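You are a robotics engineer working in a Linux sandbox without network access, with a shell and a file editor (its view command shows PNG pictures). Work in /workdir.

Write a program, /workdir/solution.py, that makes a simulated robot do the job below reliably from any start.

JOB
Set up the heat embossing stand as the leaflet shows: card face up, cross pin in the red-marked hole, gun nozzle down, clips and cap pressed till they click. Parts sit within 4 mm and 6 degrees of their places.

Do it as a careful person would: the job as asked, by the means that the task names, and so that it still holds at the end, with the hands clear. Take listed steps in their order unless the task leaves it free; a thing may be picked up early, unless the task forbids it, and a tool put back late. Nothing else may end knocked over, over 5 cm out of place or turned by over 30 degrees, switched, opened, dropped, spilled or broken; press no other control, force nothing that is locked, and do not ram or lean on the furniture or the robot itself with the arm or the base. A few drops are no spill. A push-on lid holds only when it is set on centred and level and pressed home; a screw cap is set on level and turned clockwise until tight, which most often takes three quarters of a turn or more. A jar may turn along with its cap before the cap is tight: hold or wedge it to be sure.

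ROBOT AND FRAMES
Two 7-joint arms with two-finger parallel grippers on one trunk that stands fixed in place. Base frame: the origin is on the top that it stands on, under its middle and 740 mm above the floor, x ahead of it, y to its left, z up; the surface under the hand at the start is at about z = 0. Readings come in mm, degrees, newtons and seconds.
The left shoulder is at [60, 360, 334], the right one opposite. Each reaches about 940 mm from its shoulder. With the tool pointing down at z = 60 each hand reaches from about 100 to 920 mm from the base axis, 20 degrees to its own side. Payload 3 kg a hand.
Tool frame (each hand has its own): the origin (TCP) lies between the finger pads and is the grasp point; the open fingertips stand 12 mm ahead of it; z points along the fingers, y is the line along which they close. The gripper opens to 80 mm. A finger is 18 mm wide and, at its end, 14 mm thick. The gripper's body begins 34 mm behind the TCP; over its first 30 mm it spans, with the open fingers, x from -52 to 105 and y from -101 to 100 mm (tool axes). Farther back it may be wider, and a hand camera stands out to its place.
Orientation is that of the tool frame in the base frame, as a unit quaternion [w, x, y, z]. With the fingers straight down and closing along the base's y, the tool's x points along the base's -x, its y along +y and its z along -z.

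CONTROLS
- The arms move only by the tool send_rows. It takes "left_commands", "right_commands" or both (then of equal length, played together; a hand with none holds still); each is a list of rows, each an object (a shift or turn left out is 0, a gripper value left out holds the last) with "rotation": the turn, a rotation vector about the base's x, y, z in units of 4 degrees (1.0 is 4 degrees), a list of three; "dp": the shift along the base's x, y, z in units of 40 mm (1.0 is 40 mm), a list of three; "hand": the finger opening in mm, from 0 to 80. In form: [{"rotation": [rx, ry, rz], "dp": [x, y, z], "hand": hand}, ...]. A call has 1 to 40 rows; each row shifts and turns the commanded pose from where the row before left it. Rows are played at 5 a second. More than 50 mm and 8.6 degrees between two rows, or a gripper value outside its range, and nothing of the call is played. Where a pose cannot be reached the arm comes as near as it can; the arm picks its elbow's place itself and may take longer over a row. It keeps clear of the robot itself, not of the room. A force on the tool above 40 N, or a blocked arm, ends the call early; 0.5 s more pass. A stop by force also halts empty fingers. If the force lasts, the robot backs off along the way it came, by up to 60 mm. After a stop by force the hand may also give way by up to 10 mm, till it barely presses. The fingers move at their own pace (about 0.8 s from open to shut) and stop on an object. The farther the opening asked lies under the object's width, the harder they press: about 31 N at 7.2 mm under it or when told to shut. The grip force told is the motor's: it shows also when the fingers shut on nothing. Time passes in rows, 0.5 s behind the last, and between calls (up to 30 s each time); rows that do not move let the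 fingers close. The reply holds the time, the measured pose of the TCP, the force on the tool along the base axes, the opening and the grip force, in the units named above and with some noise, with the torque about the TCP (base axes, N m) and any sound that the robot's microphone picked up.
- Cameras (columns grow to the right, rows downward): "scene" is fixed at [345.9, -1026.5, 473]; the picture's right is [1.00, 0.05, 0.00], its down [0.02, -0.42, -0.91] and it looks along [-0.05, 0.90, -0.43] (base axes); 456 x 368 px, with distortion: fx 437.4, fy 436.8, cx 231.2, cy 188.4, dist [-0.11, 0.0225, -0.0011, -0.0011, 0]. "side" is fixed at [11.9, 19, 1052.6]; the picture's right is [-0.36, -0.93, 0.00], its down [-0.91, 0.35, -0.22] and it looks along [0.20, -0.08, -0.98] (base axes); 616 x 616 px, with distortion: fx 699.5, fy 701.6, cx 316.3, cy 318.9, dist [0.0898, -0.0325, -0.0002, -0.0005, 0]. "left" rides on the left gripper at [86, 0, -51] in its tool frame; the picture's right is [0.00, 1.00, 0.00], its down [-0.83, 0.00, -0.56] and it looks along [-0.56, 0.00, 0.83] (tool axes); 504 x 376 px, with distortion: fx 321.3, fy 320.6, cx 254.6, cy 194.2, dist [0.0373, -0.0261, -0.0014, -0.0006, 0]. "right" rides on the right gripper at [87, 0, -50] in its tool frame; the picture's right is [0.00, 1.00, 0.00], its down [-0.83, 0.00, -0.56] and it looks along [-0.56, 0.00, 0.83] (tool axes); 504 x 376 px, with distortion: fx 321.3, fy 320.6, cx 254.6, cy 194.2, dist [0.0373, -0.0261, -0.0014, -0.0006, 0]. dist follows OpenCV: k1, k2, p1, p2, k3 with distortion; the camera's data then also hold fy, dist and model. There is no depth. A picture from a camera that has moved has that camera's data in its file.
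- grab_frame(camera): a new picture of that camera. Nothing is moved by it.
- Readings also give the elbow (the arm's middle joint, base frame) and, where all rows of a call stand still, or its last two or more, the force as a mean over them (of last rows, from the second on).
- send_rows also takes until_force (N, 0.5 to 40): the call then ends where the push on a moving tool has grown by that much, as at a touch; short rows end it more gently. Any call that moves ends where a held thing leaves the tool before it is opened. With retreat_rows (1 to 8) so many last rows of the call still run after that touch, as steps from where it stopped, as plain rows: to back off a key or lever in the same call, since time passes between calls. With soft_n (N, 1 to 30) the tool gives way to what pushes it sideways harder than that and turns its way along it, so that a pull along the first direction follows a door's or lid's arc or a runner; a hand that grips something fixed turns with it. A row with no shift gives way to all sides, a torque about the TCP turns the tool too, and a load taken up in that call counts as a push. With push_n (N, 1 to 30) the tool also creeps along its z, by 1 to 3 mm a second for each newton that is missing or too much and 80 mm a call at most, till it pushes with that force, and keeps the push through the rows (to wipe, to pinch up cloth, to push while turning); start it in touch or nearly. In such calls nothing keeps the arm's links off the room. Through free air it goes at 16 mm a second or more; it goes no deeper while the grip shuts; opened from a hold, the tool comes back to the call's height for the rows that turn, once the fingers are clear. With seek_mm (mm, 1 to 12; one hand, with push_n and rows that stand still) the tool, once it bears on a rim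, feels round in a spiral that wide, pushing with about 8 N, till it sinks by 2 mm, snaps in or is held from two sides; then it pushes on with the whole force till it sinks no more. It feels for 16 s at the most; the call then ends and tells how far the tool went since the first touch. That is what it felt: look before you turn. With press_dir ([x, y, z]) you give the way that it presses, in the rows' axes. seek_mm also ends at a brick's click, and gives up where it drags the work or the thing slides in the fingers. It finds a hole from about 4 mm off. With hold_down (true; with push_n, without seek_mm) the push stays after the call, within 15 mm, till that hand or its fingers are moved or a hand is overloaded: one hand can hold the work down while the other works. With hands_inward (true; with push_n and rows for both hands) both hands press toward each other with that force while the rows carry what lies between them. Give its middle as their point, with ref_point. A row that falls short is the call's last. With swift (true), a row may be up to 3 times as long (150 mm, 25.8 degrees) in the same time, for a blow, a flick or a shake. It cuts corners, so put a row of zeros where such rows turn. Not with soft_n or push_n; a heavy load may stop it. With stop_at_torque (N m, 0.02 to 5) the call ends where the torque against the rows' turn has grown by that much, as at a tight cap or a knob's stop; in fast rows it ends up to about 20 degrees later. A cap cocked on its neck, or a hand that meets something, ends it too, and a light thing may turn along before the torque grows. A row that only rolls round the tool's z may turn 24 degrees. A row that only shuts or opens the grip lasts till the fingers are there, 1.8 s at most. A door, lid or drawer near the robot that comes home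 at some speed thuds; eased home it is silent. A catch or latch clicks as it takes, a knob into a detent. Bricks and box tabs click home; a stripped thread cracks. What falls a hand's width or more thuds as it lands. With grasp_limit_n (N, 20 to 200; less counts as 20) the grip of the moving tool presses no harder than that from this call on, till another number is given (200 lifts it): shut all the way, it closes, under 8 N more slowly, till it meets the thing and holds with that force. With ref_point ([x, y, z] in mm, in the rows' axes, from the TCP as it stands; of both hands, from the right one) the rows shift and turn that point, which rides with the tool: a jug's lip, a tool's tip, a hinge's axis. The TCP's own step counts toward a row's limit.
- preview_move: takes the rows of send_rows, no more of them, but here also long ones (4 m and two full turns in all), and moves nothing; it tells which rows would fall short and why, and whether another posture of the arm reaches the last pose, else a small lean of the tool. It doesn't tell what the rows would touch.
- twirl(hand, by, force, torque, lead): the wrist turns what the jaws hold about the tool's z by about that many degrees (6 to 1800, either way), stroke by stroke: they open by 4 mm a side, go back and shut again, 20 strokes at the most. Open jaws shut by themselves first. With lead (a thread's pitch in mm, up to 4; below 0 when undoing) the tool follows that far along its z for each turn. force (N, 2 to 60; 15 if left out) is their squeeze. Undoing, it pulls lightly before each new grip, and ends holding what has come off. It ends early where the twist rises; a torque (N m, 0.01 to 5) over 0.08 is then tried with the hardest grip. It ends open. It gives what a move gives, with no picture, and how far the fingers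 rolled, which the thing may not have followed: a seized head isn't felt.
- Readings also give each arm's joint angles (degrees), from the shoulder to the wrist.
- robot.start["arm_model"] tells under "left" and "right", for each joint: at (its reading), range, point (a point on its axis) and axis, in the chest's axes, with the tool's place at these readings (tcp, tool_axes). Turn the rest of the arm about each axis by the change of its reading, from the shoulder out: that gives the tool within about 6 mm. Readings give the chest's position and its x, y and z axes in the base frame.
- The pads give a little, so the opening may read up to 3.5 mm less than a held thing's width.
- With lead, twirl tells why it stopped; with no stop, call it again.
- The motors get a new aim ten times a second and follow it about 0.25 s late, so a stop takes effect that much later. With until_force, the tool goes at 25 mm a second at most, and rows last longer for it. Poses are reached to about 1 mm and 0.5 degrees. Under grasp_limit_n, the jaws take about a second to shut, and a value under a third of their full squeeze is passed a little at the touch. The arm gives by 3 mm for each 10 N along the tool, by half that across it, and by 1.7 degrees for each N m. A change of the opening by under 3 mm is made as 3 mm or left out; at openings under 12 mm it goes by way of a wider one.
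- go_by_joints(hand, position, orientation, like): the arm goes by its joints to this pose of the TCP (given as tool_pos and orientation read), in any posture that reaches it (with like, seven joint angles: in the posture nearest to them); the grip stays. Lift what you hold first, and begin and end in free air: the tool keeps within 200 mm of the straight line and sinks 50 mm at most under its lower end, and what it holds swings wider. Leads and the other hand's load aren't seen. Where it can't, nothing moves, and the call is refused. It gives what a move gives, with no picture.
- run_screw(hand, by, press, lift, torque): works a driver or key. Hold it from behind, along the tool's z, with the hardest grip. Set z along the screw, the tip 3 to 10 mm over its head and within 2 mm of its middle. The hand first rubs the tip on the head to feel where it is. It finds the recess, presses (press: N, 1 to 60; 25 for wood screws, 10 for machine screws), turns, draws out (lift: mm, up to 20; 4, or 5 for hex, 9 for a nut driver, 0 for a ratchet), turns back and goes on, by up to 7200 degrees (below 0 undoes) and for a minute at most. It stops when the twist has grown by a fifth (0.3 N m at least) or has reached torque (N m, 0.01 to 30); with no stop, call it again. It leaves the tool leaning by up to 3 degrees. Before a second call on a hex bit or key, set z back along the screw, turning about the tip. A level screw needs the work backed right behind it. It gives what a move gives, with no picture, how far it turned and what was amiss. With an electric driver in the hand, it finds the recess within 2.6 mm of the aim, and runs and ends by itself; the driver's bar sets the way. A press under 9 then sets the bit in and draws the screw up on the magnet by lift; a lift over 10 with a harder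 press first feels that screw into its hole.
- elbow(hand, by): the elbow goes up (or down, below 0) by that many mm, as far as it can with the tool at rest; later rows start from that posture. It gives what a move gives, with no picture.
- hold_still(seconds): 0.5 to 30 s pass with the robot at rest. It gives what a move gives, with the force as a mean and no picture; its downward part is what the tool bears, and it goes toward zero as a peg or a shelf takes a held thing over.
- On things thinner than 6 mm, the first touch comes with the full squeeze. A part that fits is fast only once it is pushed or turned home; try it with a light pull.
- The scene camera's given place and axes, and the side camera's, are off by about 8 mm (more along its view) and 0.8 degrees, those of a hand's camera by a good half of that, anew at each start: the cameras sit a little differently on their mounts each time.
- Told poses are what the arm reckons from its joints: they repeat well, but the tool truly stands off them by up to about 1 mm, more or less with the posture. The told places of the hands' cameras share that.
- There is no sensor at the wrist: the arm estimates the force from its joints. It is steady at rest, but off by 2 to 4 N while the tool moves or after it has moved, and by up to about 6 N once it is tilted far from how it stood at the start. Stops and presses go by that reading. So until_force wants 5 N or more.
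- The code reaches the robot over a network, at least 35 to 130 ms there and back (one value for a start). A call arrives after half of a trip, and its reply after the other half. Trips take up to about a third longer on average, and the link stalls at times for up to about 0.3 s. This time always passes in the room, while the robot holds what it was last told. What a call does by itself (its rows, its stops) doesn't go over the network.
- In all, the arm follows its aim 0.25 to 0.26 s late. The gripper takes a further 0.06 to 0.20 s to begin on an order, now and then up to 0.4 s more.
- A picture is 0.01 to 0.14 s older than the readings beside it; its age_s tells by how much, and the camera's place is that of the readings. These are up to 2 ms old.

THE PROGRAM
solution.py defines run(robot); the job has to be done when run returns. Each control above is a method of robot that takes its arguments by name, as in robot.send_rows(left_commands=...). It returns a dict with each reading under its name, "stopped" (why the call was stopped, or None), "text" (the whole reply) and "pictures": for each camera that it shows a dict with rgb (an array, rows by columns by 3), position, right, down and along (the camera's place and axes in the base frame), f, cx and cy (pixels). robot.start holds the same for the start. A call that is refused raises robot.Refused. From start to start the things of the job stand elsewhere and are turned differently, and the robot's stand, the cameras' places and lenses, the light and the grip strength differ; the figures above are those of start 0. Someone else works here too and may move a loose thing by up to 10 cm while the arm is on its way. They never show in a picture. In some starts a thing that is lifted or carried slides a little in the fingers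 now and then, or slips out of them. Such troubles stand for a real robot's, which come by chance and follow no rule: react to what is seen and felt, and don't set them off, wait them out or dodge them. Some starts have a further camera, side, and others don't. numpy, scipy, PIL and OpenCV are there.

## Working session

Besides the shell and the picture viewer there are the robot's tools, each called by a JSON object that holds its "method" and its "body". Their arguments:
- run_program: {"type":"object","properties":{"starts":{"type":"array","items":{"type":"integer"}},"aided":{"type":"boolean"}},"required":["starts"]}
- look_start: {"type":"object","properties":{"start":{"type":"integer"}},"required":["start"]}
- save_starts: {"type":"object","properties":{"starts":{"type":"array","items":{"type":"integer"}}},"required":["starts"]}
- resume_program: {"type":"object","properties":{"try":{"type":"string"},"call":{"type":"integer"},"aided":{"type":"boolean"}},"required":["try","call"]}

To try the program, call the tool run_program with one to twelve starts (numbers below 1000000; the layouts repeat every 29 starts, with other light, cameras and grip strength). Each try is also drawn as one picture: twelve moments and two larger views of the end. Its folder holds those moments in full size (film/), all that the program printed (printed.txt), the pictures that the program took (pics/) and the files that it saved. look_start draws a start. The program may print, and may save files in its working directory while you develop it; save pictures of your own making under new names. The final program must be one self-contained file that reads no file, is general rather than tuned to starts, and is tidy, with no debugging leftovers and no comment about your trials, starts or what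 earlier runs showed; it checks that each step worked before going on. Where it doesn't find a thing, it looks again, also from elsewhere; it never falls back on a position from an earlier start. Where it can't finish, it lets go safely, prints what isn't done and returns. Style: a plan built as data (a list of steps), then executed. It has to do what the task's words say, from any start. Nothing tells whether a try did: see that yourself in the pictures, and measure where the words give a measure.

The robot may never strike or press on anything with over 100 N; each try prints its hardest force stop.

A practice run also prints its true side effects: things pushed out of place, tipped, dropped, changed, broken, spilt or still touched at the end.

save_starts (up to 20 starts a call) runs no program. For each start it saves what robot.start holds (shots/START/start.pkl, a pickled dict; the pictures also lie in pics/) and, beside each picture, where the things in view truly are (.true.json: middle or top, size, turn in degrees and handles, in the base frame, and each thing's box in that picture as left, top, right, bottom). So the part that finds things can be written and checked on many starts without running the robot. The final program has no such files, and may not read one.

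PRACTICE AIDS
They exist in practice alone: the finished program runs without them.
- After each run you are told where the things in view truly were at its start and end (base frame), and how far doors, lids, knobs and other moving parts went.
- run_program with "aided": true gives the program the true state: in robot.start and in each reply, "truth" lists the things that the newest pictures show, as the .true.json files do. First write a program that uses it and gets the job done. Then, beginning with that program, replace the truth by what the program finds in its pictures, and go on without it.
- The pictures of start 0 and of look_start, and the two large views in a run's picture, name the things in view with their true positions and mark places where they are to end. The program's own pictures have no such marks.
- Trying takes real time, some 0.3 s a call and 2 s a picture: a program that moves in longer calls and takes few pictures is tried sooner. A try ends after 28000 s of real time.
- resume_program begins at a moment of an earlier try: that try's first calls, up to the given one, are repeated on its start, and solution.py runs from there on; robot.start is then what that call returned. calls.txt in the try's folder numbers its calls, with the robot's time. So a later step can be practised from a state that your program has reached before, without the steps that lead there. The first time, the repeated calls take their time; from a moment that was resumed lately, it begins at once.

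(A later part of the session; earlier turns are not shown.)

{"method": "run_program", "body": {"starts": [18,19,20,21,22,23,24,25,26,27,28], "aided": true}}

```text
start 18: the program ran to its end; ended at 387 s after 270 calls; force stops 0; side effects: none; picture: runs/037_start18/film.png
truly, at the start (base frame, mm): gold powder pot middle [282.0, -141.0, 28.0], turned 27.0 degrees; copper powder pot middle [197.0, -168.0, 19.0], turned 154.0 degrees; silver powder pot middle [272.0, -205.0, 28.0], turned 13.0 degrees; white tile middle [504.0, 280.0, 13.0], turned -22.0 degrees; powdered card middle [380.0, 205.0, 20.0], turned -90.0 degrees; square column middle [490.0, 85.0, 88.0], turned -90.0 degrees; cross pin middle [405.0, -288.0, 18.0], turned 152.0 degrees; holder arm middle [372.0, 95.0, 25.0], turned -90.0 degrees; cordless heat gun middle [496.0, -360.0, 32.0], turned -180.0 degrees; red clip middle [171.0, 237.0, 9.0], turned 16.0 degrees; red clip middle [285.0, 191.0, 18.0], turned 47.0 degrees; column cap middle [213.0, 43.0, 14.0], turned -144.0 degrees; heat stand leaflet middle [669.0, -22.0, 133.0], turned -91.0 degrees; stand base middle [430.0, -100.0, 31.0], turned -90.0 degrees; purple project board middle [385.0, -100.0, 16.0], turned -90.0 degrees; napkin middle [431.0, 461.0, 27.0], its own corners [[329.0, 567.0, 45.0], [367.0, 430.0, 0.0], [522.0, 365.0, 8.0], [581.0, 446.0, 15.0]], 23% lying open
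truly, at the end (base frame, mm): gold powder pot middle [282.0, -141.0, 28.0], turned 27.0 degrees; copper powder pot middle [197.0, -168.0, 19.0], turned 154.0 degrees; silver powder pot middle [272.0, -205.0, 28.0], turned 13.0 degrees; white tile middle [402.0, -66.0, 27.0], turned -90.0 degrees; powdered card middle [403.0, -65.0, 33.0], turned -90.0 degrees; square column middle [490.0, 85.0, 88.0], turned -90.0 degrees; cross pin middle [405.0, -288.0, 18.0], turned 155.0 degrees; holder arm middle [372.0, 95.0, 25.0], turned -90.0 degrees; cordless heat gun middle [496.0, -360.0, 32.0], turned -180.0 degrees; red clip middle [171.0, 237.0, 9.0], turned 16.0 degrees; red clip middle [285.0, 191.0, 18.0], turned 47.0 degrees; column cap middle [213.0, 43.0, 14.0], turned -144.0 degrees
Trying again, as the card has left the fingers.
Trying again, as the hand touched something on its way to the card.
Trying again, as the fingers shut to 0 mm, which does not fit the card.
Trying again, as the card is not where it was.
Trying again, as the card is not where it was.
Trying again, as the fingers shut to 0 mm, which does not fit the card.
Trying again, as the card is not where it was.
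Trying again, as no grip on the card leaves the hand enough room.
Stopping, as the card could not be brought to its place.
Not done: lay the card face up on the tile; press the first clip on its stud; press the second clip on its stud; stand the gold pot in its ring; stand the copper pot in its ring; stand the silver pot in its ring; stand the column in its socket; push the pin through the red-marked hole; lower the holder down the column onto the pin; press the cap on the column; hang the gun nozzle down in the holder's ring

start 19: the program ran to its end; ended at 340 s after 250 calls; force stops 0; side effects: none; picture: runs/037_start19/film.png
truly, at the start (base frame, mm): gold powder pot middle [248.0, -182.0, 28.0], turned -160.0 degrees; copper powder pot middle [134.0, -74.0, 17.0], turned -105.0 degrees; silver powder pot middle [132.0, -198.0, 17.0], turned 85.0 degrees; white tile middle [514.0, 122.0, 11.0], turned -166.0 degrees; powdered card middle [330.0, 155.0, 20.0], turned -90.0 degrees; square column middle [440.0, 35.0, 88.0], turned -90.0 degrees; cross pin middle [355.0, -338.0, 18.0], turned 152.0 degrees; holder arm middle [322.0, 45.0, 25.0], turned -90.0 degrees; cordless heat gun middle [446.0, -410.0, 32.0], turned -180.0 degrees; red clip middle [210.0, 174.0, 18.0], turned 28.0 degrees; red clip middle [210.0, 63.0, 18.0], turned -62.0 degrees; column cap middle [208.0, -17.0, 17.0], turned 39.0 degrees; heat stand leaflet middle [615.0, -153.0, 133.0], turned -90.0 degrees; stand base middle [380.0, -150.0, 31.0], turned -90.0 degrees; napkin middle [381.0, 411.0, 27.0], its own corners [[279.0, 517.0, 45.0], [317.0, 380.0, 0.0], [472.0, 315.0, 8.0], [531.0, 396.0, 15.0]], 23% lying open; purple project board middle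 [335.0, -150.0, 16.0], turned -90.0 degrees
truly, at the end (base frame, mm): gold powder pot middle [331.0, -236.0, 42.0], turned -150.0 degrees; copper powder pot middle [380.0, -237.0, 42.0], turned -142.0 degrees; silver powder pot middle [132.0, -198.0, 17.0], turned 85.0 degrees; white tile middle [352.0, -115.0, 27.0], turned -90.0 degrees; powdered card middle [352.0, -116.0, 33.0], turned -90.0 degrees; square column middle [440.0, 35.0, 88.0], turned -90.0 degrees; cross pin middle [355.0, -338.0, 18.0], turned 157.0 degrees; holder arm middle [322.0, 45.0, 25.0], turned -90.0 degrees; cordless heat gun middle [446.0, -410.0, 32.0], turned -180.0 degrees; red clip middle [352.0, -62.0, 44.0], turned -3.0 degrees; red clip middle [352.0, -168.0, 44.0], turned -163.0 degrees; column cap middle [208.0, -17.0, 17.0], turned 39.0 degrees
Trying again, as no grip on the silver pot leaves the hand enough room.
Trying again, as no grip on the silver pot leaves the hand enough room.
Trying again, as no grip on the silver pot leaves the hand enough room.
Trying again, as no grip on the silver pot leaves the hand enough room.
Trying again, as no grip on the silver pot leaves the hand enough room.
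Trying again, as no grip on the silver pot leaves the hand enough room.
Trying again, as no grip on the silver pot leaves the hand enough room.
Trying again, as no grip on the silver pot leaves the hand enough room.
Stopping, as the silver pot could not be brought to its place.
Not done: stand the silver pot in its ring; stand the column in its socket; push the pin through the red-marked hole; lower the holder down the column onto the pin; press the cap on the column; hang the gun nozzle down in the holder's ring

start 20: the program ran to its end; ended at 668 s after 496 calls; force stops 0; side effects: none; picture: runs/037_start20/film.png
truly, at the start (base frame, mm): gold powder pot middle [247.0, 1.0, 28.0], turned -119.0 degrees; copper powder pot middle [151.0, -23.0, 23.0], turned 22.0 degrees; silver powder pot middle [188.0, -87.0, 28.0], turned -44.0 degrees; white tile middle [472.0, 291.0, 13.0], turned -125.0 degrees; powdered card middle [330.0, 255.0, 20.0], turned -90.0 degrees; square column middle [440.0, 135.0, 88.0], turned -90.0 degrees; cross pin middle [355.0, -238.0, 18.0], turned 152.0 degrees; holder arm middle [322.0, 145.0, 25.0], turned -90.0 degrees; cordless heat gun middle [446.0, -310.0, 32.0], turned -180.0 degrees; red clip middle [215.0, 262.0, 18.0], turned -57.0 degrees; red clip middle [117.0, 164.0, 9.0], turned 180.0 degrees; column cap middle [102.0, 79.0, 8.0], turned 9.0 degrees; heat stand leaflet middle [615.0, -50.0, 133.0], turned -90.0 degrees; patterned paper pad middle [615.0, 590.0, 5.0], turned -83.0 degrees; napkin middle [381.0, 511.0, 27.0], its own corners [[279.0, 617.0, 45.0], [317.0, 480.0, 0.0], [472.0, 415.0, 8.0], [531.0, 496.0, 15.0]], 23% lying open; stand base middle [380.0, -50.0, 31.0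], turned -90.0 degrees
truly, at the end (base frame, mm): gold powder pot middle [331.0, -136.0, 42.0], turned -169.0 degrees; copper powder pot middle [380.0, -137.0, 42.0], turned -49.0 degrees; silver powder pot middle [429.0, -137.0, 42.0], turned -54.0 degrees; white tile middle [352.0, -14.0, 27.0], turned -91.0 degrees; powdered card middle [353.0, -15.0, 33.0], turned -90.0 degrees; square column middle [426.0, -15.0, 102.0], turned -90.0 degrees; cross pin middle [426.0, -20.0, 110.0], turned 0.0 degrees; holder arm middle [382.0, -15.0, 126.0], turned -90.0 degrees; cordless heat gun middle [347.0, -15.0, 175.0], turned -62.0 degrees; red clip middle [352.0, -68.0, 44.0], turned -37.0 degrees; red clip middle [352.0, 38.0, 44.0], turned 150.0 degrees; column cap middle [424.0, -15.0, 181.0], turned -71.0 degrees
Trying again, as the tile has left the fingers.
Trying again, as the cap has left the fingers.
The stand is set up.

start 21: the program ran to its end; ended at 642 s after 471 calls; force stops 0; side effects: none; picture: runs/037_start21/film.png
truly, at the start (base frame, mm): gold powder pot middle [178.0, 1.0, 19.0], turned -77.0 degrees; copper powder pot middle [305.0, -32.0, 28.0], turned 110.0 degrees; silver powder pot middle [289.0, -159.0, 28.0], turned 159.0 degrees; white tile middle [560.0, 245.0, 11.0], turned -117.0 degrees; powdered card middle [380.0, 205.0, 20.0], turned -90.0 degrees; square column middle [490.0, 85.0, 88.0], turned -90.0 degrees; cross pin middle [405.0, -288.0, 18.0], turned 152.0 degrees; holder arm middle [372.0, 95.0, 25.0], turned -90.0 degrees; cordless heat gun middle [496.0, -360.0, 32.0], turned -180.0 degrees; red clip middle [258.0, 203.0, 18.0], turned -123.0 degrees; red clip middle [297.0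, 338.0, 9.0], turned 13.0 degrees; column cap middle [308.0, 26.0, 17.0], turned 2.0 degrees; heat stand leaflet middle [677.0, -113.0, 133.0], turned -91.0 degrees; napkin middle [431.0, 461.0, 27.0], its own corners [[329.0, 567.0, 45.0], [367.0, 430.0, 0.0], [522.0, 365.0, 8.0], [581.0, 446.0, 15.0]], 23% lying open; stand base middle [430.0, -100.0, 31.0], turned -90.0 degrees; purple project board middle [385.0, -100.0, 16.0], turned -90.0 degrees
truly, at the end (base frame, mm): gold powder pot middle [381.0, -186.0, 42.0], turned -134.0 degrees; copper powder pot middle [430.0, -186.0, 42.0], turned 160.0 degrees; silver powder pot middle [480.0, -186.0, 42.0], turned -150.0 degrees; white tile middle [403.0, -65.0, 27.0], turned -90.0 degrees; powdered card middle [402.0, -65.0, 33.0], turned -89.0 degrees; square column middle [476.0, -65.0, 102.0], turned -90.0 degrees; cross pin middle [476.0, -71.0, 110.0], turned 180.0 degrees; holder arm middle [432.0, -65.0, 126.0], turned -90.0 degrees; cordless heat gun middle [397.0, -64.0, 175.0], turned -72.0 degrees; red clip middle [402.0, -12.0, 44.0], turned -154.0 degrees; red clip middle [402.0, -118.0, 44.0], turned 43.0 degrees; column cap middle [474.0, -65.0, 181.0], turned -18.0 degrees
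Trying again, as the gold pot has left the fingers.
Trying again, as the gold pot is not where it was.
The stand is set up.

start 22: the program ran to its end; ended at 263 s after 203 calls; force stops 0; side effects: none; picture: runs/037_start22/film.png
truly, at the start (base frame, mm): gold powder pot middle [126.0, -38.0, 17.0], turned -90.0 degrees; copper powder pot middle [128.0, -159.0, 19.0], turned -79.0 degrees; silver powder pot middle [201.0, 53.0, 28.0], turned 169.0 degrees; white tile middle [469.0, 310.0, 13.0], turned -69.0 degrees; powdered card middle [330.0, 255.0, 20.0], turned -90.0 degrees; square column middle [440.0, 135.0, 88.0], turned -90.0 degrees; cross pin middle [355.0, -238.0, 18.0], turned 152.0 degrees; holder arm middle [322.0, 145.0, 25.0], turned -90.0 degrees; cordless heat gun middle [446.0, -310.0, 32.0], turned -180.0 degrees; red clip middle [213.0, 206.0, 18.0], turned -67.0 degrees; red clip middle [184.0, 329.0, 18.0], turned -65.0 degrees; column cap middle [204.0, 132.0, 17.0], turned 33.0 degrees; heat stand leaflet middle [629.0, 37.0, 133.0], turned -90.0 degrees; stand base middle [380.0, -50.0, 31.0], turned -90.0 degrees; purple project board middle [335.0, -50.0, 16.0], turned -90.0 degrees; napkin middle [381.0, 511.0, 27.0], its own corners [[279.0, 617.0, 45.0], [317.0, 480.0, 0.0], [472.0, 415.0, 8.0], [531.0, 496.0, 15.0]], 23% lying open
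truly, at the end (base frame, mm): gold powder pot middle [126.0, -38.0, 17.0], turned -90.0 degrees; copper powder pot middle [128.0, -159.0, 19.0], turned -79.0 degrees; silver powder pot middle [201.0, 53.0, 28.0], turned 169.0 degrees; white tile middle [352.0, -15.0, 27.0], turned -90.0 degrees; powdered card middle [353.0, -14.0, 33.0], turned -90.0 degrees; square column middle [440.0, 135.0, 88.0], turned -90.0 degrees; cross pin middle [355.0, -238.0, 18.0], turned 156.0 degrees; holder arm middle [322.0, 145.0, 25.0], turned -90.0 degrees; cordless heat gun middle [446.0, -310.0, 32.0], turned -180.0 degrees; red clip middle [352.0, 38.0, 44.0], turned -88.0 degrees; red clip middle [352.0, -68.0, 44.0], turned 85.0 degrees; column cap middle [204.0, 132.0, 17.0], turned 33.0 degrees
Trying again, as no grip on the gold pot leaves the hand enough room.
Trying again, as no grip on the gold pot leaves the hand enough room.
Trying again, as no grip on the gold pot leaves the hand enough room.
Trying again, as no grip on the gold pot leaves the hand enough room.
Trying again, as no grip on the gold pot leaves the hand enough room.
Trying again, as no grip on the gold pot leaves the hand enough room.
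Trying again, as no grip on the gold pot leaves the hand enough room.
Trying again, as no grip on the gold pot leaves the hand enough room.
Stopping, as the gold pot could not be brought to its place.
Not done: stand the gold pot in its ring; stand the copper pot in its ring; stand the silver pot in its ring; stand the column in its socket; push the pin through the red-marked hole; lower the holder down the column onto the pin; press the cap on the column; hang the gun nozzle down in the holder's ring

start 23: the program ran to its end; ended at 588 s after 449 calls; force stops 0; side effects: none; picture: runs/037_start23/film.png
truly, at the start (base frame, mm): gold powder pot middle [203.0, -116.0, 19.0], turned -149.0 degrees; copper powder pot middle [200.0, -39.0, 23.0], turned -71.0 degrees; silver powder pot middle [275.0, -174.0, 28.0], turned -59.0 degrees; white tile middle [373.0, 298.0, 12.0], turned -61.0 degrees; powdered card middle [380.0, 205.0, 20.0], turned -90.0 degrees; square column middle [490.0, 85.0, 88.0], turned -90.0 degrees; cross pin middle [405.0, -288.0, 18.0], turned 152.0 degrees; holder arm middle [378.0, 93.0, 25.0], turned 70.0 degrees; cordless heat gun middle [496.0, -360.0, 32.0], turned -180.0 degrees; red clip middle [171.0, 211.0, 9.0], turned 146.0 degrees; red clip middle [258.0, 298.0, 15.0], turned -9.0 degrees; column cap middle [120.0, 49.0, 8.0], turned 45.0 degrees; heat stand leaflet middle [676.0, -102.0, 133.0], turned -91.0 degrees; stand base middle [430.0, -100.0, 31.0], turned -90.0 degrees; purple project board middle [385.0, -100.0, 16.0], turned -90.0 degrees; napkin middle [431.0, 461.0, 27.0], its own corners [[329.0, 567.0, 45.0], [367.0, 430.0, 0.0], [522.0, 365.0, 8.0], [581.0, 446.0, 15.0]],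 23% lying open
truly, at the end (base frame, mm): gold powder pot middle [380.0, -187.0, 42.0], turned -130.0 degrees; copper powder pot middle [430.0, -187.0, 42.0], turned -131.0 degrees; silver powder pot middle [480.0, -187.0, 42.0], turned -79.0 degrees; white tile middle [402.0, -65.0, 27.0], turned -90.0 degrees; powdered card middle [402.0, -65.0, 33.0], turned -90.0 degrees; square column middle [476.0, -65.0, 102.0], turned -90.0 degrees; cross pin middle [476.0, -70.0, 110.0], turned -178.0 degrees; holder arm middle [432.0, -65.0, 126.0], turned -90.0 degrees; cordless heat gun middle [397.0, -64.0, 175.0], turned -71.0 degrees; red clip middle [402.0, -12.0, 44.0], turned 116.0 degrees; red clip middle [402.0, -118.0, 44.0], turned 2.0 degrees; column cap middle [474.0, -65.0, 181.0], turned -125.0 degrees
Trying again, as the gold pot is not where it was.
The stand is set up.

start 24: the program ran to its end; ended at 886 s after 1456 calls; force stops 0; side effects: none; picture: runs/037_start24/film.png
truly, at the start (base frame, mm): gold powder pot middle [244.0, -89.0, 28.0], turned 35.0 degrees; copper powder pot middle [245.0, -199.0, 28.0], turned -155.0 degrees; silver powder pot middle [146.0, -78.0, 19.0], turned -100.0 degrees; white tile middle [407.0, 223.0, 13.0], turned 105.0 degrees; powdered card middle [330.0, 205.0, 20.0], turned -90.0 degrees; square column middle [440.0, 85.0, 88.0], turned -90.0 degrees; cross pin middle [355.0, -288.0, 18.0], turned 152.0 degrees; holder arm middle [322.0, 95.0, 25.0], turned -90.0 degrees; cordless heat gun middle [446.0, -360.0, 32.0], turned -180.0 degrees; red clip middle [117.0, 205.0, 9.0], turned -67.0 degrees; red clip middle [164.0, 280.0, 16.0], turned 170.0 degrees; column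 cap middle [160.0, 74.0, 13.0], turned -92.0 degrees; heat stand leaflet middle [620.0, -122.0, 133.0], turned -90.0 degrees; stand base middle [380.0, -100.0, 31.0], turned -90.0 degrees; purple project board middle [335.0, -100.0, 16.0], turned -90.0 degrees; napkin middle [381.0, 461.0, 27.0], its own corners [[279.0, 567.0, 45.0], [317.0, 430.0, 0.0], [472.0, 365.0, 8.0], [531.0, 446.0, 15.0]], 23% lying open
truly, at the end (base frame, mm): gold powder pot middle [244.0, -89.0, 28.0], turned 36.0 degrees; copper powder pot middle [245.0, -199.0, 28.0], turned -155.0 degrees; silver powder pot middle [146.0, -78.0, 19.0], turned -100.0 degrees; white tile middle [353.0, -66.0, 27.0], turned 90.0 degrees; powdered card middle [352.0, -65.0, 33.0], turned -90.0 degrees; square column middle [440.0, 85.0, 88.0], turned -90.0 degrees; cross pin middle [355.0, -288.0, 18.0], turned 170.0 degrees; holder arm middle [322.0, 95.0, 25.0], turned -90.0 degrees; cordless heat gun middle [446.0, -360.0, 32.0], turned -180.0 degrees; red clip middle [352.0, -118.0, 44.0], turned -37.0 degrees; red clip middle [164.0, 280.0, 16.0], turned 170.0 degrees; column cap middle [160.0, 74.0, 13.0], turned -92.0 degrees
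Trying again, as the hand touched something on its way to the tile.
Trying again, as the card is not where it was.
Trying again, as the card is held up 6 mm short of its place.
Trying again, as no arm reaches the second clip and its place.
Trying again, as no arm reaches the second clip and its place.
Trying again, as no arm reaches the second clip and its place.
Trying again, as no arm reaches the second clip and its place.
Trying again, as no arm reaches the second clip and its place.
Trying again, as no arm reaches the second clip and its place.
Trying again, as no arm reaches the second clip and its place.
Trying again, as no arm reaches the second clip and its place.
Stopping, as the second clip could not be brought to its place.
Not done: press the second clip on its stud; stand the gold pot in its ring; stand the copper pot in its ring; stand the silver pot in its ring; stand the column in its socket; push the pin through the red-marked hole; lower the holder down the column onto the pin; press the cap on the column; hang the gun nozzle down in the holder's ring

start 25: the program ran to its end; ended at 632 s after 476 calls; force stops 0; side effects: none; picture: runs/037_start25/film.png
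truly, at the start (base frame, mm): gold powder pot middle [184.0, -44.0, 17.0], turned 91.0 degrees; copper powder pot middle [281.0, -24.0, 28.0], turned 98.0 degrees; silver powder pot middle [262.0, -187.0, 28.0], turned 35.0 degrees; white tile middle [506.0, 273.0, 13.0], turned -131.0 degrees; powdered card middle [380.0, 205.0, 20.0], turned -90.0 degrees; square column middle [490.0, 85.0, 88.0], turned -90.0 degrees; cross pin middle [405.0, -288.0, 18.0], turned 152.0 degrees; holder arm middle [372.0, 95.0, 25.0], turned -90.0 degrees; cordless heat gun middle [496.0, -360.0, 32.0], turned -180.0 degrees; red clip middle [168.0, 200.0, 9.0], turned -139.0 degrees; red clip middle [223.0, 117.0, 18.0], turned 126.0 degrees; column cap middle [187.0, 12.0, 8.0], turned 14.0 degrees; heat stand leaflet middle [671.0, -115.0, 133.0], turned -92.0 degrees; stand base middle [430.0, -100.0, 31.0], turned -90.0 degrees; purple project board middle [385.0, -100.0, 16.0], turned -90.0 degrees; napkin middle [431.0, 461.0, 27.0], its own corners [[329.0, 567.0, 45.0], [367.0, 430.0, 0.0], [522.0, 365.0, 8.0], [581.0, 446.0, 15.0]], 23% lying open
truly, at the end (base frame, mm): gold powder pot middle [381.0, -186.0, 42.0], turned -103.0 degrees; copper powder pot middle [430.0, -187.0, 42.0], turned 69.0 degrees; silver powder pot middle [481.0, -186.0, 42.0], turned 16.0 degrees; white tile middle [402.0, -65.0, 27.0], turned -90.0 degrees; powdered card middle [403.0, -64.0, 33.0], turned -90.0 degrees; square column middle [476.0, -65.0, 102.0], turned -90.0 degrees; cross pin middle [476.0, -70.0, 110.0], turned -2.0 degrees; holder arm middle [432.0, -65.0, 126.0], turned -90.0 degrees; cordless heat gun middle [397.0, -64.0, 175.0], turned -72.0 degrees; red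 clip middle [402.0, -118.0, 44.0], turned -174.0 degrees; red clip middle [402.0, -12.0, 44.0], turned 102.0 degrees; column cap middle [474.0, -65.0, 181.0], turned 54.0 degrees
The stand is set up.

start 26: the program ran to its end; ended at 616 s after 453 calls; force stops 0; side effects: none; picture: runs/037_start26/film.png
truly, at the start (base frame, mm): gold powder pot middle [224.0, 7.0, 28.0], turned 11.0 degrees; copper powder pot middle [200.0, -49.0, 28.0], turned 64.0 degrees; silver powder pot middle [126.0, -117.0, 17.0], turned -107.0 degrees; white tile middle [416.0, 331.0, 13.0], turned 118.0 degrees; powdered card middle [330.0, 255.0, 20.0], turned -90.0 degrees; square column middle [440.0, 135.0, 88.0], turned -90.0 degrees; cross pin middle [355.0, -238.0, 18.0], turned 152.0 degrees; holder arm middle [358.0, 171.0, 25.0], turned -92.0 degrees; cordless heat gun middle [446.0, -310.0, 32.0], turned -180.0 degrees; red clip middle [230.0, 270.0, 18.0], turned -90.0 degrees; red clip middle [115.0, 173.0, 9.0], turned -65.0 degrees; column cap middle [205.0, 141.0, 17.0], turned 35.0 degrees; heat stand leaflet middle [625.0, -102.0, 133.0], turned -91.0 degrees; stand base middle [380.0, -50.0, 31.0], turned -90.0 degrees; purple project board middle [335.0, -50.0, 16.0], turned -90.0 degrees; napkin middle [381.0, 511.0, 27.0], its own corners [[279.0, 617.0, 45.0], [317.0, 480.0, 0.0], [472.0, 415.0, 8.0], [531.0, 496.0, 15.0]], 23% lying open
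truly, at the end (base frame, mm): gold powder pot middle [330.0, -136.0, 42.0], turned -29.0 degrees; copper powder pot middle [380.0, -136.0, 42.0], turned 35.0 degrees; silver powder pot middle [430.0, -137.0, 42.0], turned -121.0 degrees; white tile middle [353.0, -14.0, 27.0], turned 90.0 degrees; powdered card middle [352.0, -15.0, 33.0], turned -90.0 degrees; square column middle [426.0, -14.0, 102.0], turned -90.0 degrees; cross pin middle [426.0, -20.0, 110.0], turned 177.0 degrees; holder arm middle [382.0, -14.0, 126.0], turned -90.0 degrees; cordless heat gun middle [347.0, -14.0, 175.0], turned -74.0 degrees; red clip middle [352.0, -68.0, 44.0], turned -49.0 degrees; red clip middle [352.0, 38.0, 44.0], turned -95.0 degrees; column cap middle [424.0, -14.0, 181.0], turned 5.0 degrees
The stand is set up.

start 27: the program ran to its end; ended at 645 s after 480 calls; force stops 0; side effects: none; picture: runs/037_start27/film.png
truly, at the start (base frame, mm): gold powder pot middle [246.0, 12.0, 28.0], turned -157.0 degrees; copper powder pot middle [147.0, -153.0, 19.0], turned -54.0 degrees; silver powder pot middle [224.0, -153.0, 28.0], turned -4.0 degrees; white tile middle [321.0, 318.0, 13.0], turned 180.0 degrees; powdered card middle [330.0, 255.0, 20.0], turned -90.0 degrees; square column middle [440.0, 135.0, 88.0], turned -90.0 degrees; cross pin middle [355.0, -238.0, 18.0], turned 152.0 degrees; holder arm middle [322.0, 145.0, 25.0], turned -90.0 degrees; cordless heat gun middle [446.0, -310.0, 32.0], turned -180.0 degrees; red clip middle [176.0, 257.0, 18.0], turned 123.0 degrees; red clip middle [261.0, 234.0, 18.0], turned 34.0 degrees; column cap middle [113.0, 121.0, 8.0], turned 170.0 degrees; heat stand leaflet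 middle [615.0, -62.0, 133.0], turned -90.0 degrees; napkin middle [381.0, 511.0, 27.0], its own corners [[279.0, 617.0, 45.0], [317.0, 480.0, 0.0], [472.0, 415.0, 8.0], [531.0, 496.0, 15.0]], 23% lying open; patterned paper pad middle [615.0, 590.0, 5.0], turned -83.0 degrees; stand base middle [380.0, -50.0, 31.0], turned -90.0 degrees
truly, at the end (base frame, mm): gold powder pot middle [331.0, -136.0, 42.0], turned 162.0 degrees; copper powder pot middle [380.0, -136.0, 42.0], turned -53.0 degrees; silver powder pot middle [430.0, -136.0, 42.0], turned 16.0 degrees; white tile middle [353.0, -14.0, 27.0], turned 90.0 degrees; powdered card middle [352.0, -15.0, 33.0], turned -90.0 degrees; square column middle [426.0, -15.0, 102.0], turned -90.0 degrees; cross pin middle [426.0, -18.0, 110.0], turned -179.0 degrees; holder arm middle [382.0, -14.0, 126.0], turned -90.0 degrees; cordless heat gun middle [347.0, -14.0, 175.0], turned -62.0 degrees; red clip middle [352.0, 38.0, 44.0], turned 112.0 degrees; red clip middle [352.0, -68.0, 44.0], turned 21.0 degrees; column cap middle [423.0, -15.0, 181.0], turned 154.0 degrees
Trying again, as the silver pot has left the fingers.
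The stand is set up.

start 28: the program ran to its end; ended at 980 s after 662 calls; force stops 0; side effects: none; picture: runs/037_start28/film.png
truly, at the start (base frame, mm): gold powder pot middle [150.0, -56.0, 19.0], turned -150.0 degrees; copper powder pot middle [183.0, -139.0, 28.0], turned -114.0 degrees; silver powder pot middle [235.0, -8.0, 28.0], turned 180.0 degrees; white tile middle [443.0, 247.0, 13.0], turned -172.0 degrees; powdered card middle [330.0, 205.0, 20.0], turned -90.0 degrees; square column middle [440.0, 85.0, 88.0], turned -90.0 degrees; cross pin middle [355.0, -288.0, 18.0], turned 152.0 degrees; holder arm middle [333.0, 76.0, 25.0], turned -104.0 degrees; cordless heat gun middle [446.0, -360.0, 32.0], turned -180.0 degrees; red clip middle [171.0, 231.0, 18.0], turned 47.0 degrees; red clip middle [82.0, 147.0, 9.0], turned 149.0 degrees; column cap middle [199.0, -269.0, 17.0], turned 180.0 degrees; heat stand leaflet middle [624.0, -103.0, 133.0], turned -89.0 degrees; napkin middle [381.0, 461.0, 27.0], its own corners [[279.0, 567.0, 45.0], [317.0, 430.0, 0.0], [472.0, 365.0, 8.0], [531.0, 446.0, 15.0]], 23% lying open; stand base middle [380.0, -100.0, 31.0], turned -90.0 degrees
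truly, at the end (base frame, mm): gold powder pot middle [331.0, -187.0, 42.0], turned -180.0 degrees; copper powder pot middle [381.0, -186.0, 42.0], turned -124.0 degrees; silver powder pot middle [430.0, -186.0, 42.0], turned 130.0 degrees; white tile middle [352.0, -65.0, 27.0], turned 90.0 degrees; powdered card middle [354.0, -64.0, 33.0], turned -90.0 degrees; square column middle [427.0, -66.0, 102.0], turned -90.0 degrees; cross pin middle [427.0, -72.0, 110.0], turned 1.0 degrees; holder arm middle [382.0, -66.0, 126.0], turned -90.0 degrees; cordless heat gun middle [347.0, -65.0, 175.0], turned -92.0 degrees; red clip middle [353.0, -118.0, 44.0], turned 87.0 degrees; red clip middle [353.0, -12.0, 44.0], turned 81.0 degrees; column cap middle [424.0, -66.0, 181.0], turned -139.0 degrees
Trying again, as the second clip has left the fingers.
Trying again, as the gun is held up 6 mm short of its place.
The stand is set up.
```

```bash
cd /workdir && ls && wc -l src/*.py && cat /tmp/mc1.txt | head -80
```

```text
base.py
build.py
dbg.py
dev.py
ed.py
exp.py
geo.py
main.py
mc.py
meas.py
mk.py
mont.py
ov.py
p1.py
p2.py
pics
pl.py
res.py
runs
s1.py
s2.py
s3.py
scenes
shape.py
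shots
solution.py
src
src_022
start0
t1.py
t10.py
t11.py
t2.py
t3.py
t4.py
t5.py
t6.py
t7.py
t8.py
t9.py
tab.py
v
x1.py
x2.py
x3.py
  294 src/a_geometry.py
  136 src/b_shapes.py
  277 src/c_vision.py
  118 src/d_finding.py
  179 src/e_arm.py
  192 src/f_scene.py
  190 src/g_planning.py
  321 src/h_skills.py
  101 src/i_plan.py
 1808 total
0 tile moved 0 1 [555.  87.   4.] [174. 288.] 
0 tile drop 0 1 [ 410. -103.   27.] [30. 98.] 
0 tile drop 0 1 [464.  51.  13.] [ 84. 252.] 
0 card moved 0 1 [238. 115.  10.] [-142.  316.] 
0 first_clip moved 0 1 [266.  57.  18.] [-115.  258.] 
0 first_clip drop 0 1 [240. -30.  18.] [-141.  171.] 
0 first_clip drop 0 1 [233.  40.  18.] [-147.  241.] 
0 second_clip moved 0 1 [212. 241.   9.] [-169.  442.] 
0 second_clip drop 0 1 [344. -61.  18.] [-37. 140.] 
0 second_clip drop 0 1 [221. 143.  18.] [-159.  344.] 
0 gold_pot moved 0 1 [ 174. -136.   28.] [-207.   65.] 
0 gold_pot drop 0 1 [ 307. -211.   42.] [-74. -10.] 
0 gold_pot drop 88 2 [ 235. -109.   26.] [-146.   92.] 
0 copper_pot moved 0 1 [ 114. -254.   19.] [-267.  -53.] 
0 copper_pot drop 88 0 [ 218. -296.   26.] [-163.  -95.] 
0 copper_pot drop 0 1 [ 262. -260.   28.] [-118.  -59.] 
0 silver_pot moved 88 1 [ 201. -187.   26.] [-179.   14.] 
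0 silver_pot drop 0 1 [ 245. -188.   28.] [-136.   13.] 
0 silver_pot drop 88 0 [ 394. -244.   40.] [ 14. -43.] base:0 card*:21 tile*:17 first clip*:7 gold pot*:39 copper pot*:6
0 column moved 90 0 [485.  10.  19.] [104. 211.] base:23
0 column drop 90 1 [416. -98.  33.] [ 35. 103.] 
0 column drop 90 0 [442. -65.  19.] [ 61. 136.] base:9 holder:21 tile*:56 second clip*:36
0 pin moved 90 0 [ 387. -385.   18.] [   6. -184.] ROOM by gun
0 pin drop 90 0 [ 435. -209.   32.] [54. -8.] base:-0 card*:44 tile*:43 column*:7 copper pot*:58 silver pot*:33
0 pin drop 90 0 [ 349. -345.   18.] [ -32. -144.] base:15 gun:55 gold pot*:28 copper pot*:42
0 holder moved 0 0 [373. -90.  39.] [ -8. 111.] base:-0 card*:0 tile*:-0 column*:22 pin*:55 second clip*:6
0 holder drop 0 1 [346. -26.  25.] [-34. 175.] 
0 holder drop 0 0 [ 412. -122.   39.] [32. 79.] base:-0 card*:0 tile*:-0 column*:8 pin*:53 first clip*:37 second clip*:27
0 cap moved 0 1 [186. -37.  17.] [-194.  164.] 
0 cap drop 0 1 [225. -15.  17.] [-156.  186.] 
0 cap drop 0 1 [223. -39.  17.] [-157.  162.] 
0 gun moved 90 1 [ 359. -509.   32.] [ -22. -308.] 
0 gun drop 90 1 [ 410. -359.   32.] [  29. -158.] 
0 gun drop 90 1 [ 398. -420.   32.] [  18. -219.] 
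1 tile moved 0 1 [482. 173.  13.] [ 52. 273.] 
1 tile drop 0 1 [447.   4.  27.] [ 17. 104.] 
1 tile drop 0 1 [504.   4.  27.] [ 74. 104.] 
1 card moved 0 1 [441. 278.  10.] [ 11. 378.] 
1 first_clip moved 0 1 [238. 265.  18.] [-192.  365.] 
1 first_clip drop 0 0 [382.  63.  18.] [-48. 163.] ROOM by holder
1 first_clip drop 0 1 [327. 163.  18.] [-103.  263.] 
1 second_clip moved 0 1 [131. 163.   9.] [-299.  263.] 
1 second_clip drop 0 1 [276.  81.  18.] [-154.  181.] 
1 second_clip drop 0 1 [335.  26.  18.] [-95. 126.] 
1 gold_pot moved 0 1 [246. -83.  28.] [-184.   17.] 
1 gold_pot drop 0 1 [ 313. -177.   28.] [-117.  -77.] 
1 gold_pot drop 0 1 [ 240. -141.   28.] [-190.  -41.] 
1 copper_pot moved 0 1 [ 143. -175.   19.] [-287.  -75.] 
1 copper_pot drop 88 0 [ 314. -158.   26.] [-116.  -58.] base:18 tile*:57 gold pot*:31
1 copper_pot drop 0 1 [ 277. -195.   28.] [-153.  -95.] 
1 silver_pot moved 0 1 [232. -99.  28.] [-198.    1.] 
1 silver_pot drop 0 1 [ 314. -162.   28.] [-116.  -62.] 
1 silver_pot drop 0 1 [ 174. -115.   19.] [-256.  -15.] 
1 column moved 90 0 [447.  50.  19.] [ 17. 150.] base:2 holder:1 second clip*:49
1 column drop 90 0 [481. -21.  33.] [51. 78.] base:-0 holder:45 card*:26 tile*:22 second clip*:15
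1 column drop 90 0 [487.   0.  33.] [ 57. 100.] base:-0 holder:28 card*:46 tile*:42 second clip*:36
1 pin moved 90 1 [ 395. -321.   18.] [ -35. -221.] 
1 pin drop 90 2 [ 469. -130.   32.] [ 39. -30.] 
1 pin drop 90 2 [ 465. -125.   32.] [ 35. -25.] 
1 holder moved 0 1 [335. 101.  25.] [-95. 201.] 
1 holder drop 0 1 [364.  63.  25.] [-65. 163.] 
1 holder drop 0 0 [408.  12.  39.] [-22. 112.] base:-0 card*:10 tile*:6 column*:55 second clip*:2
1 cap moved 0 1 [319.  -8.  17.] [-111.   92.] 
1 cap drop 0 1 [325.  20.  17.] [-105.  120.] 
1 cap drop 0 1 [349.  39.  17.] [-81. 139.] 
1 gun moved 90 0 [ 537. -316.   32.] [ 107. -216.] base:13 silver pot*:34
1 gun drop 90 1 [ 467. -247.   32.] [  37. -147.] 
1 gun drop 90 1 [ 492. -273.   32.] [  62. -173.] 
2 tile moved 0 1 [545. 276.  13.] [116. 376.] 
2 tile drop 0 1 [500. 151.  13.] [ 71. 251.] 
2 tile drop 0 1 [475. 158.  13.] [ 46. 258.] 
2 card moved 0 1 [460. 171.  10.] [ 30. 271.] 
2 first_clip moved 0 1 [244. 140.  18.] [-186.  240.] 
2 first_clip drop 0 1 [337.  37.  18.] [-92. 137.] 
2 first_clip drop 0 1 [300. 182.  18.] [-129.  282.] 
2 second_clip moved 0 1 [242. 257.  18.] [-187.  357.] 
2 second_clip drop 0 1 [308. 135.  18.] [-122.  235.] 
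2 second_clip drop 0 1 [364.  37.  18.] [-65. 138.] 
2 gold_pot moved 0 1 [370.  -1.  41.] [-59.  99.] 
2 gold_pot drop 0 1 [325. -55.  28.] [-105.   45.] 
```

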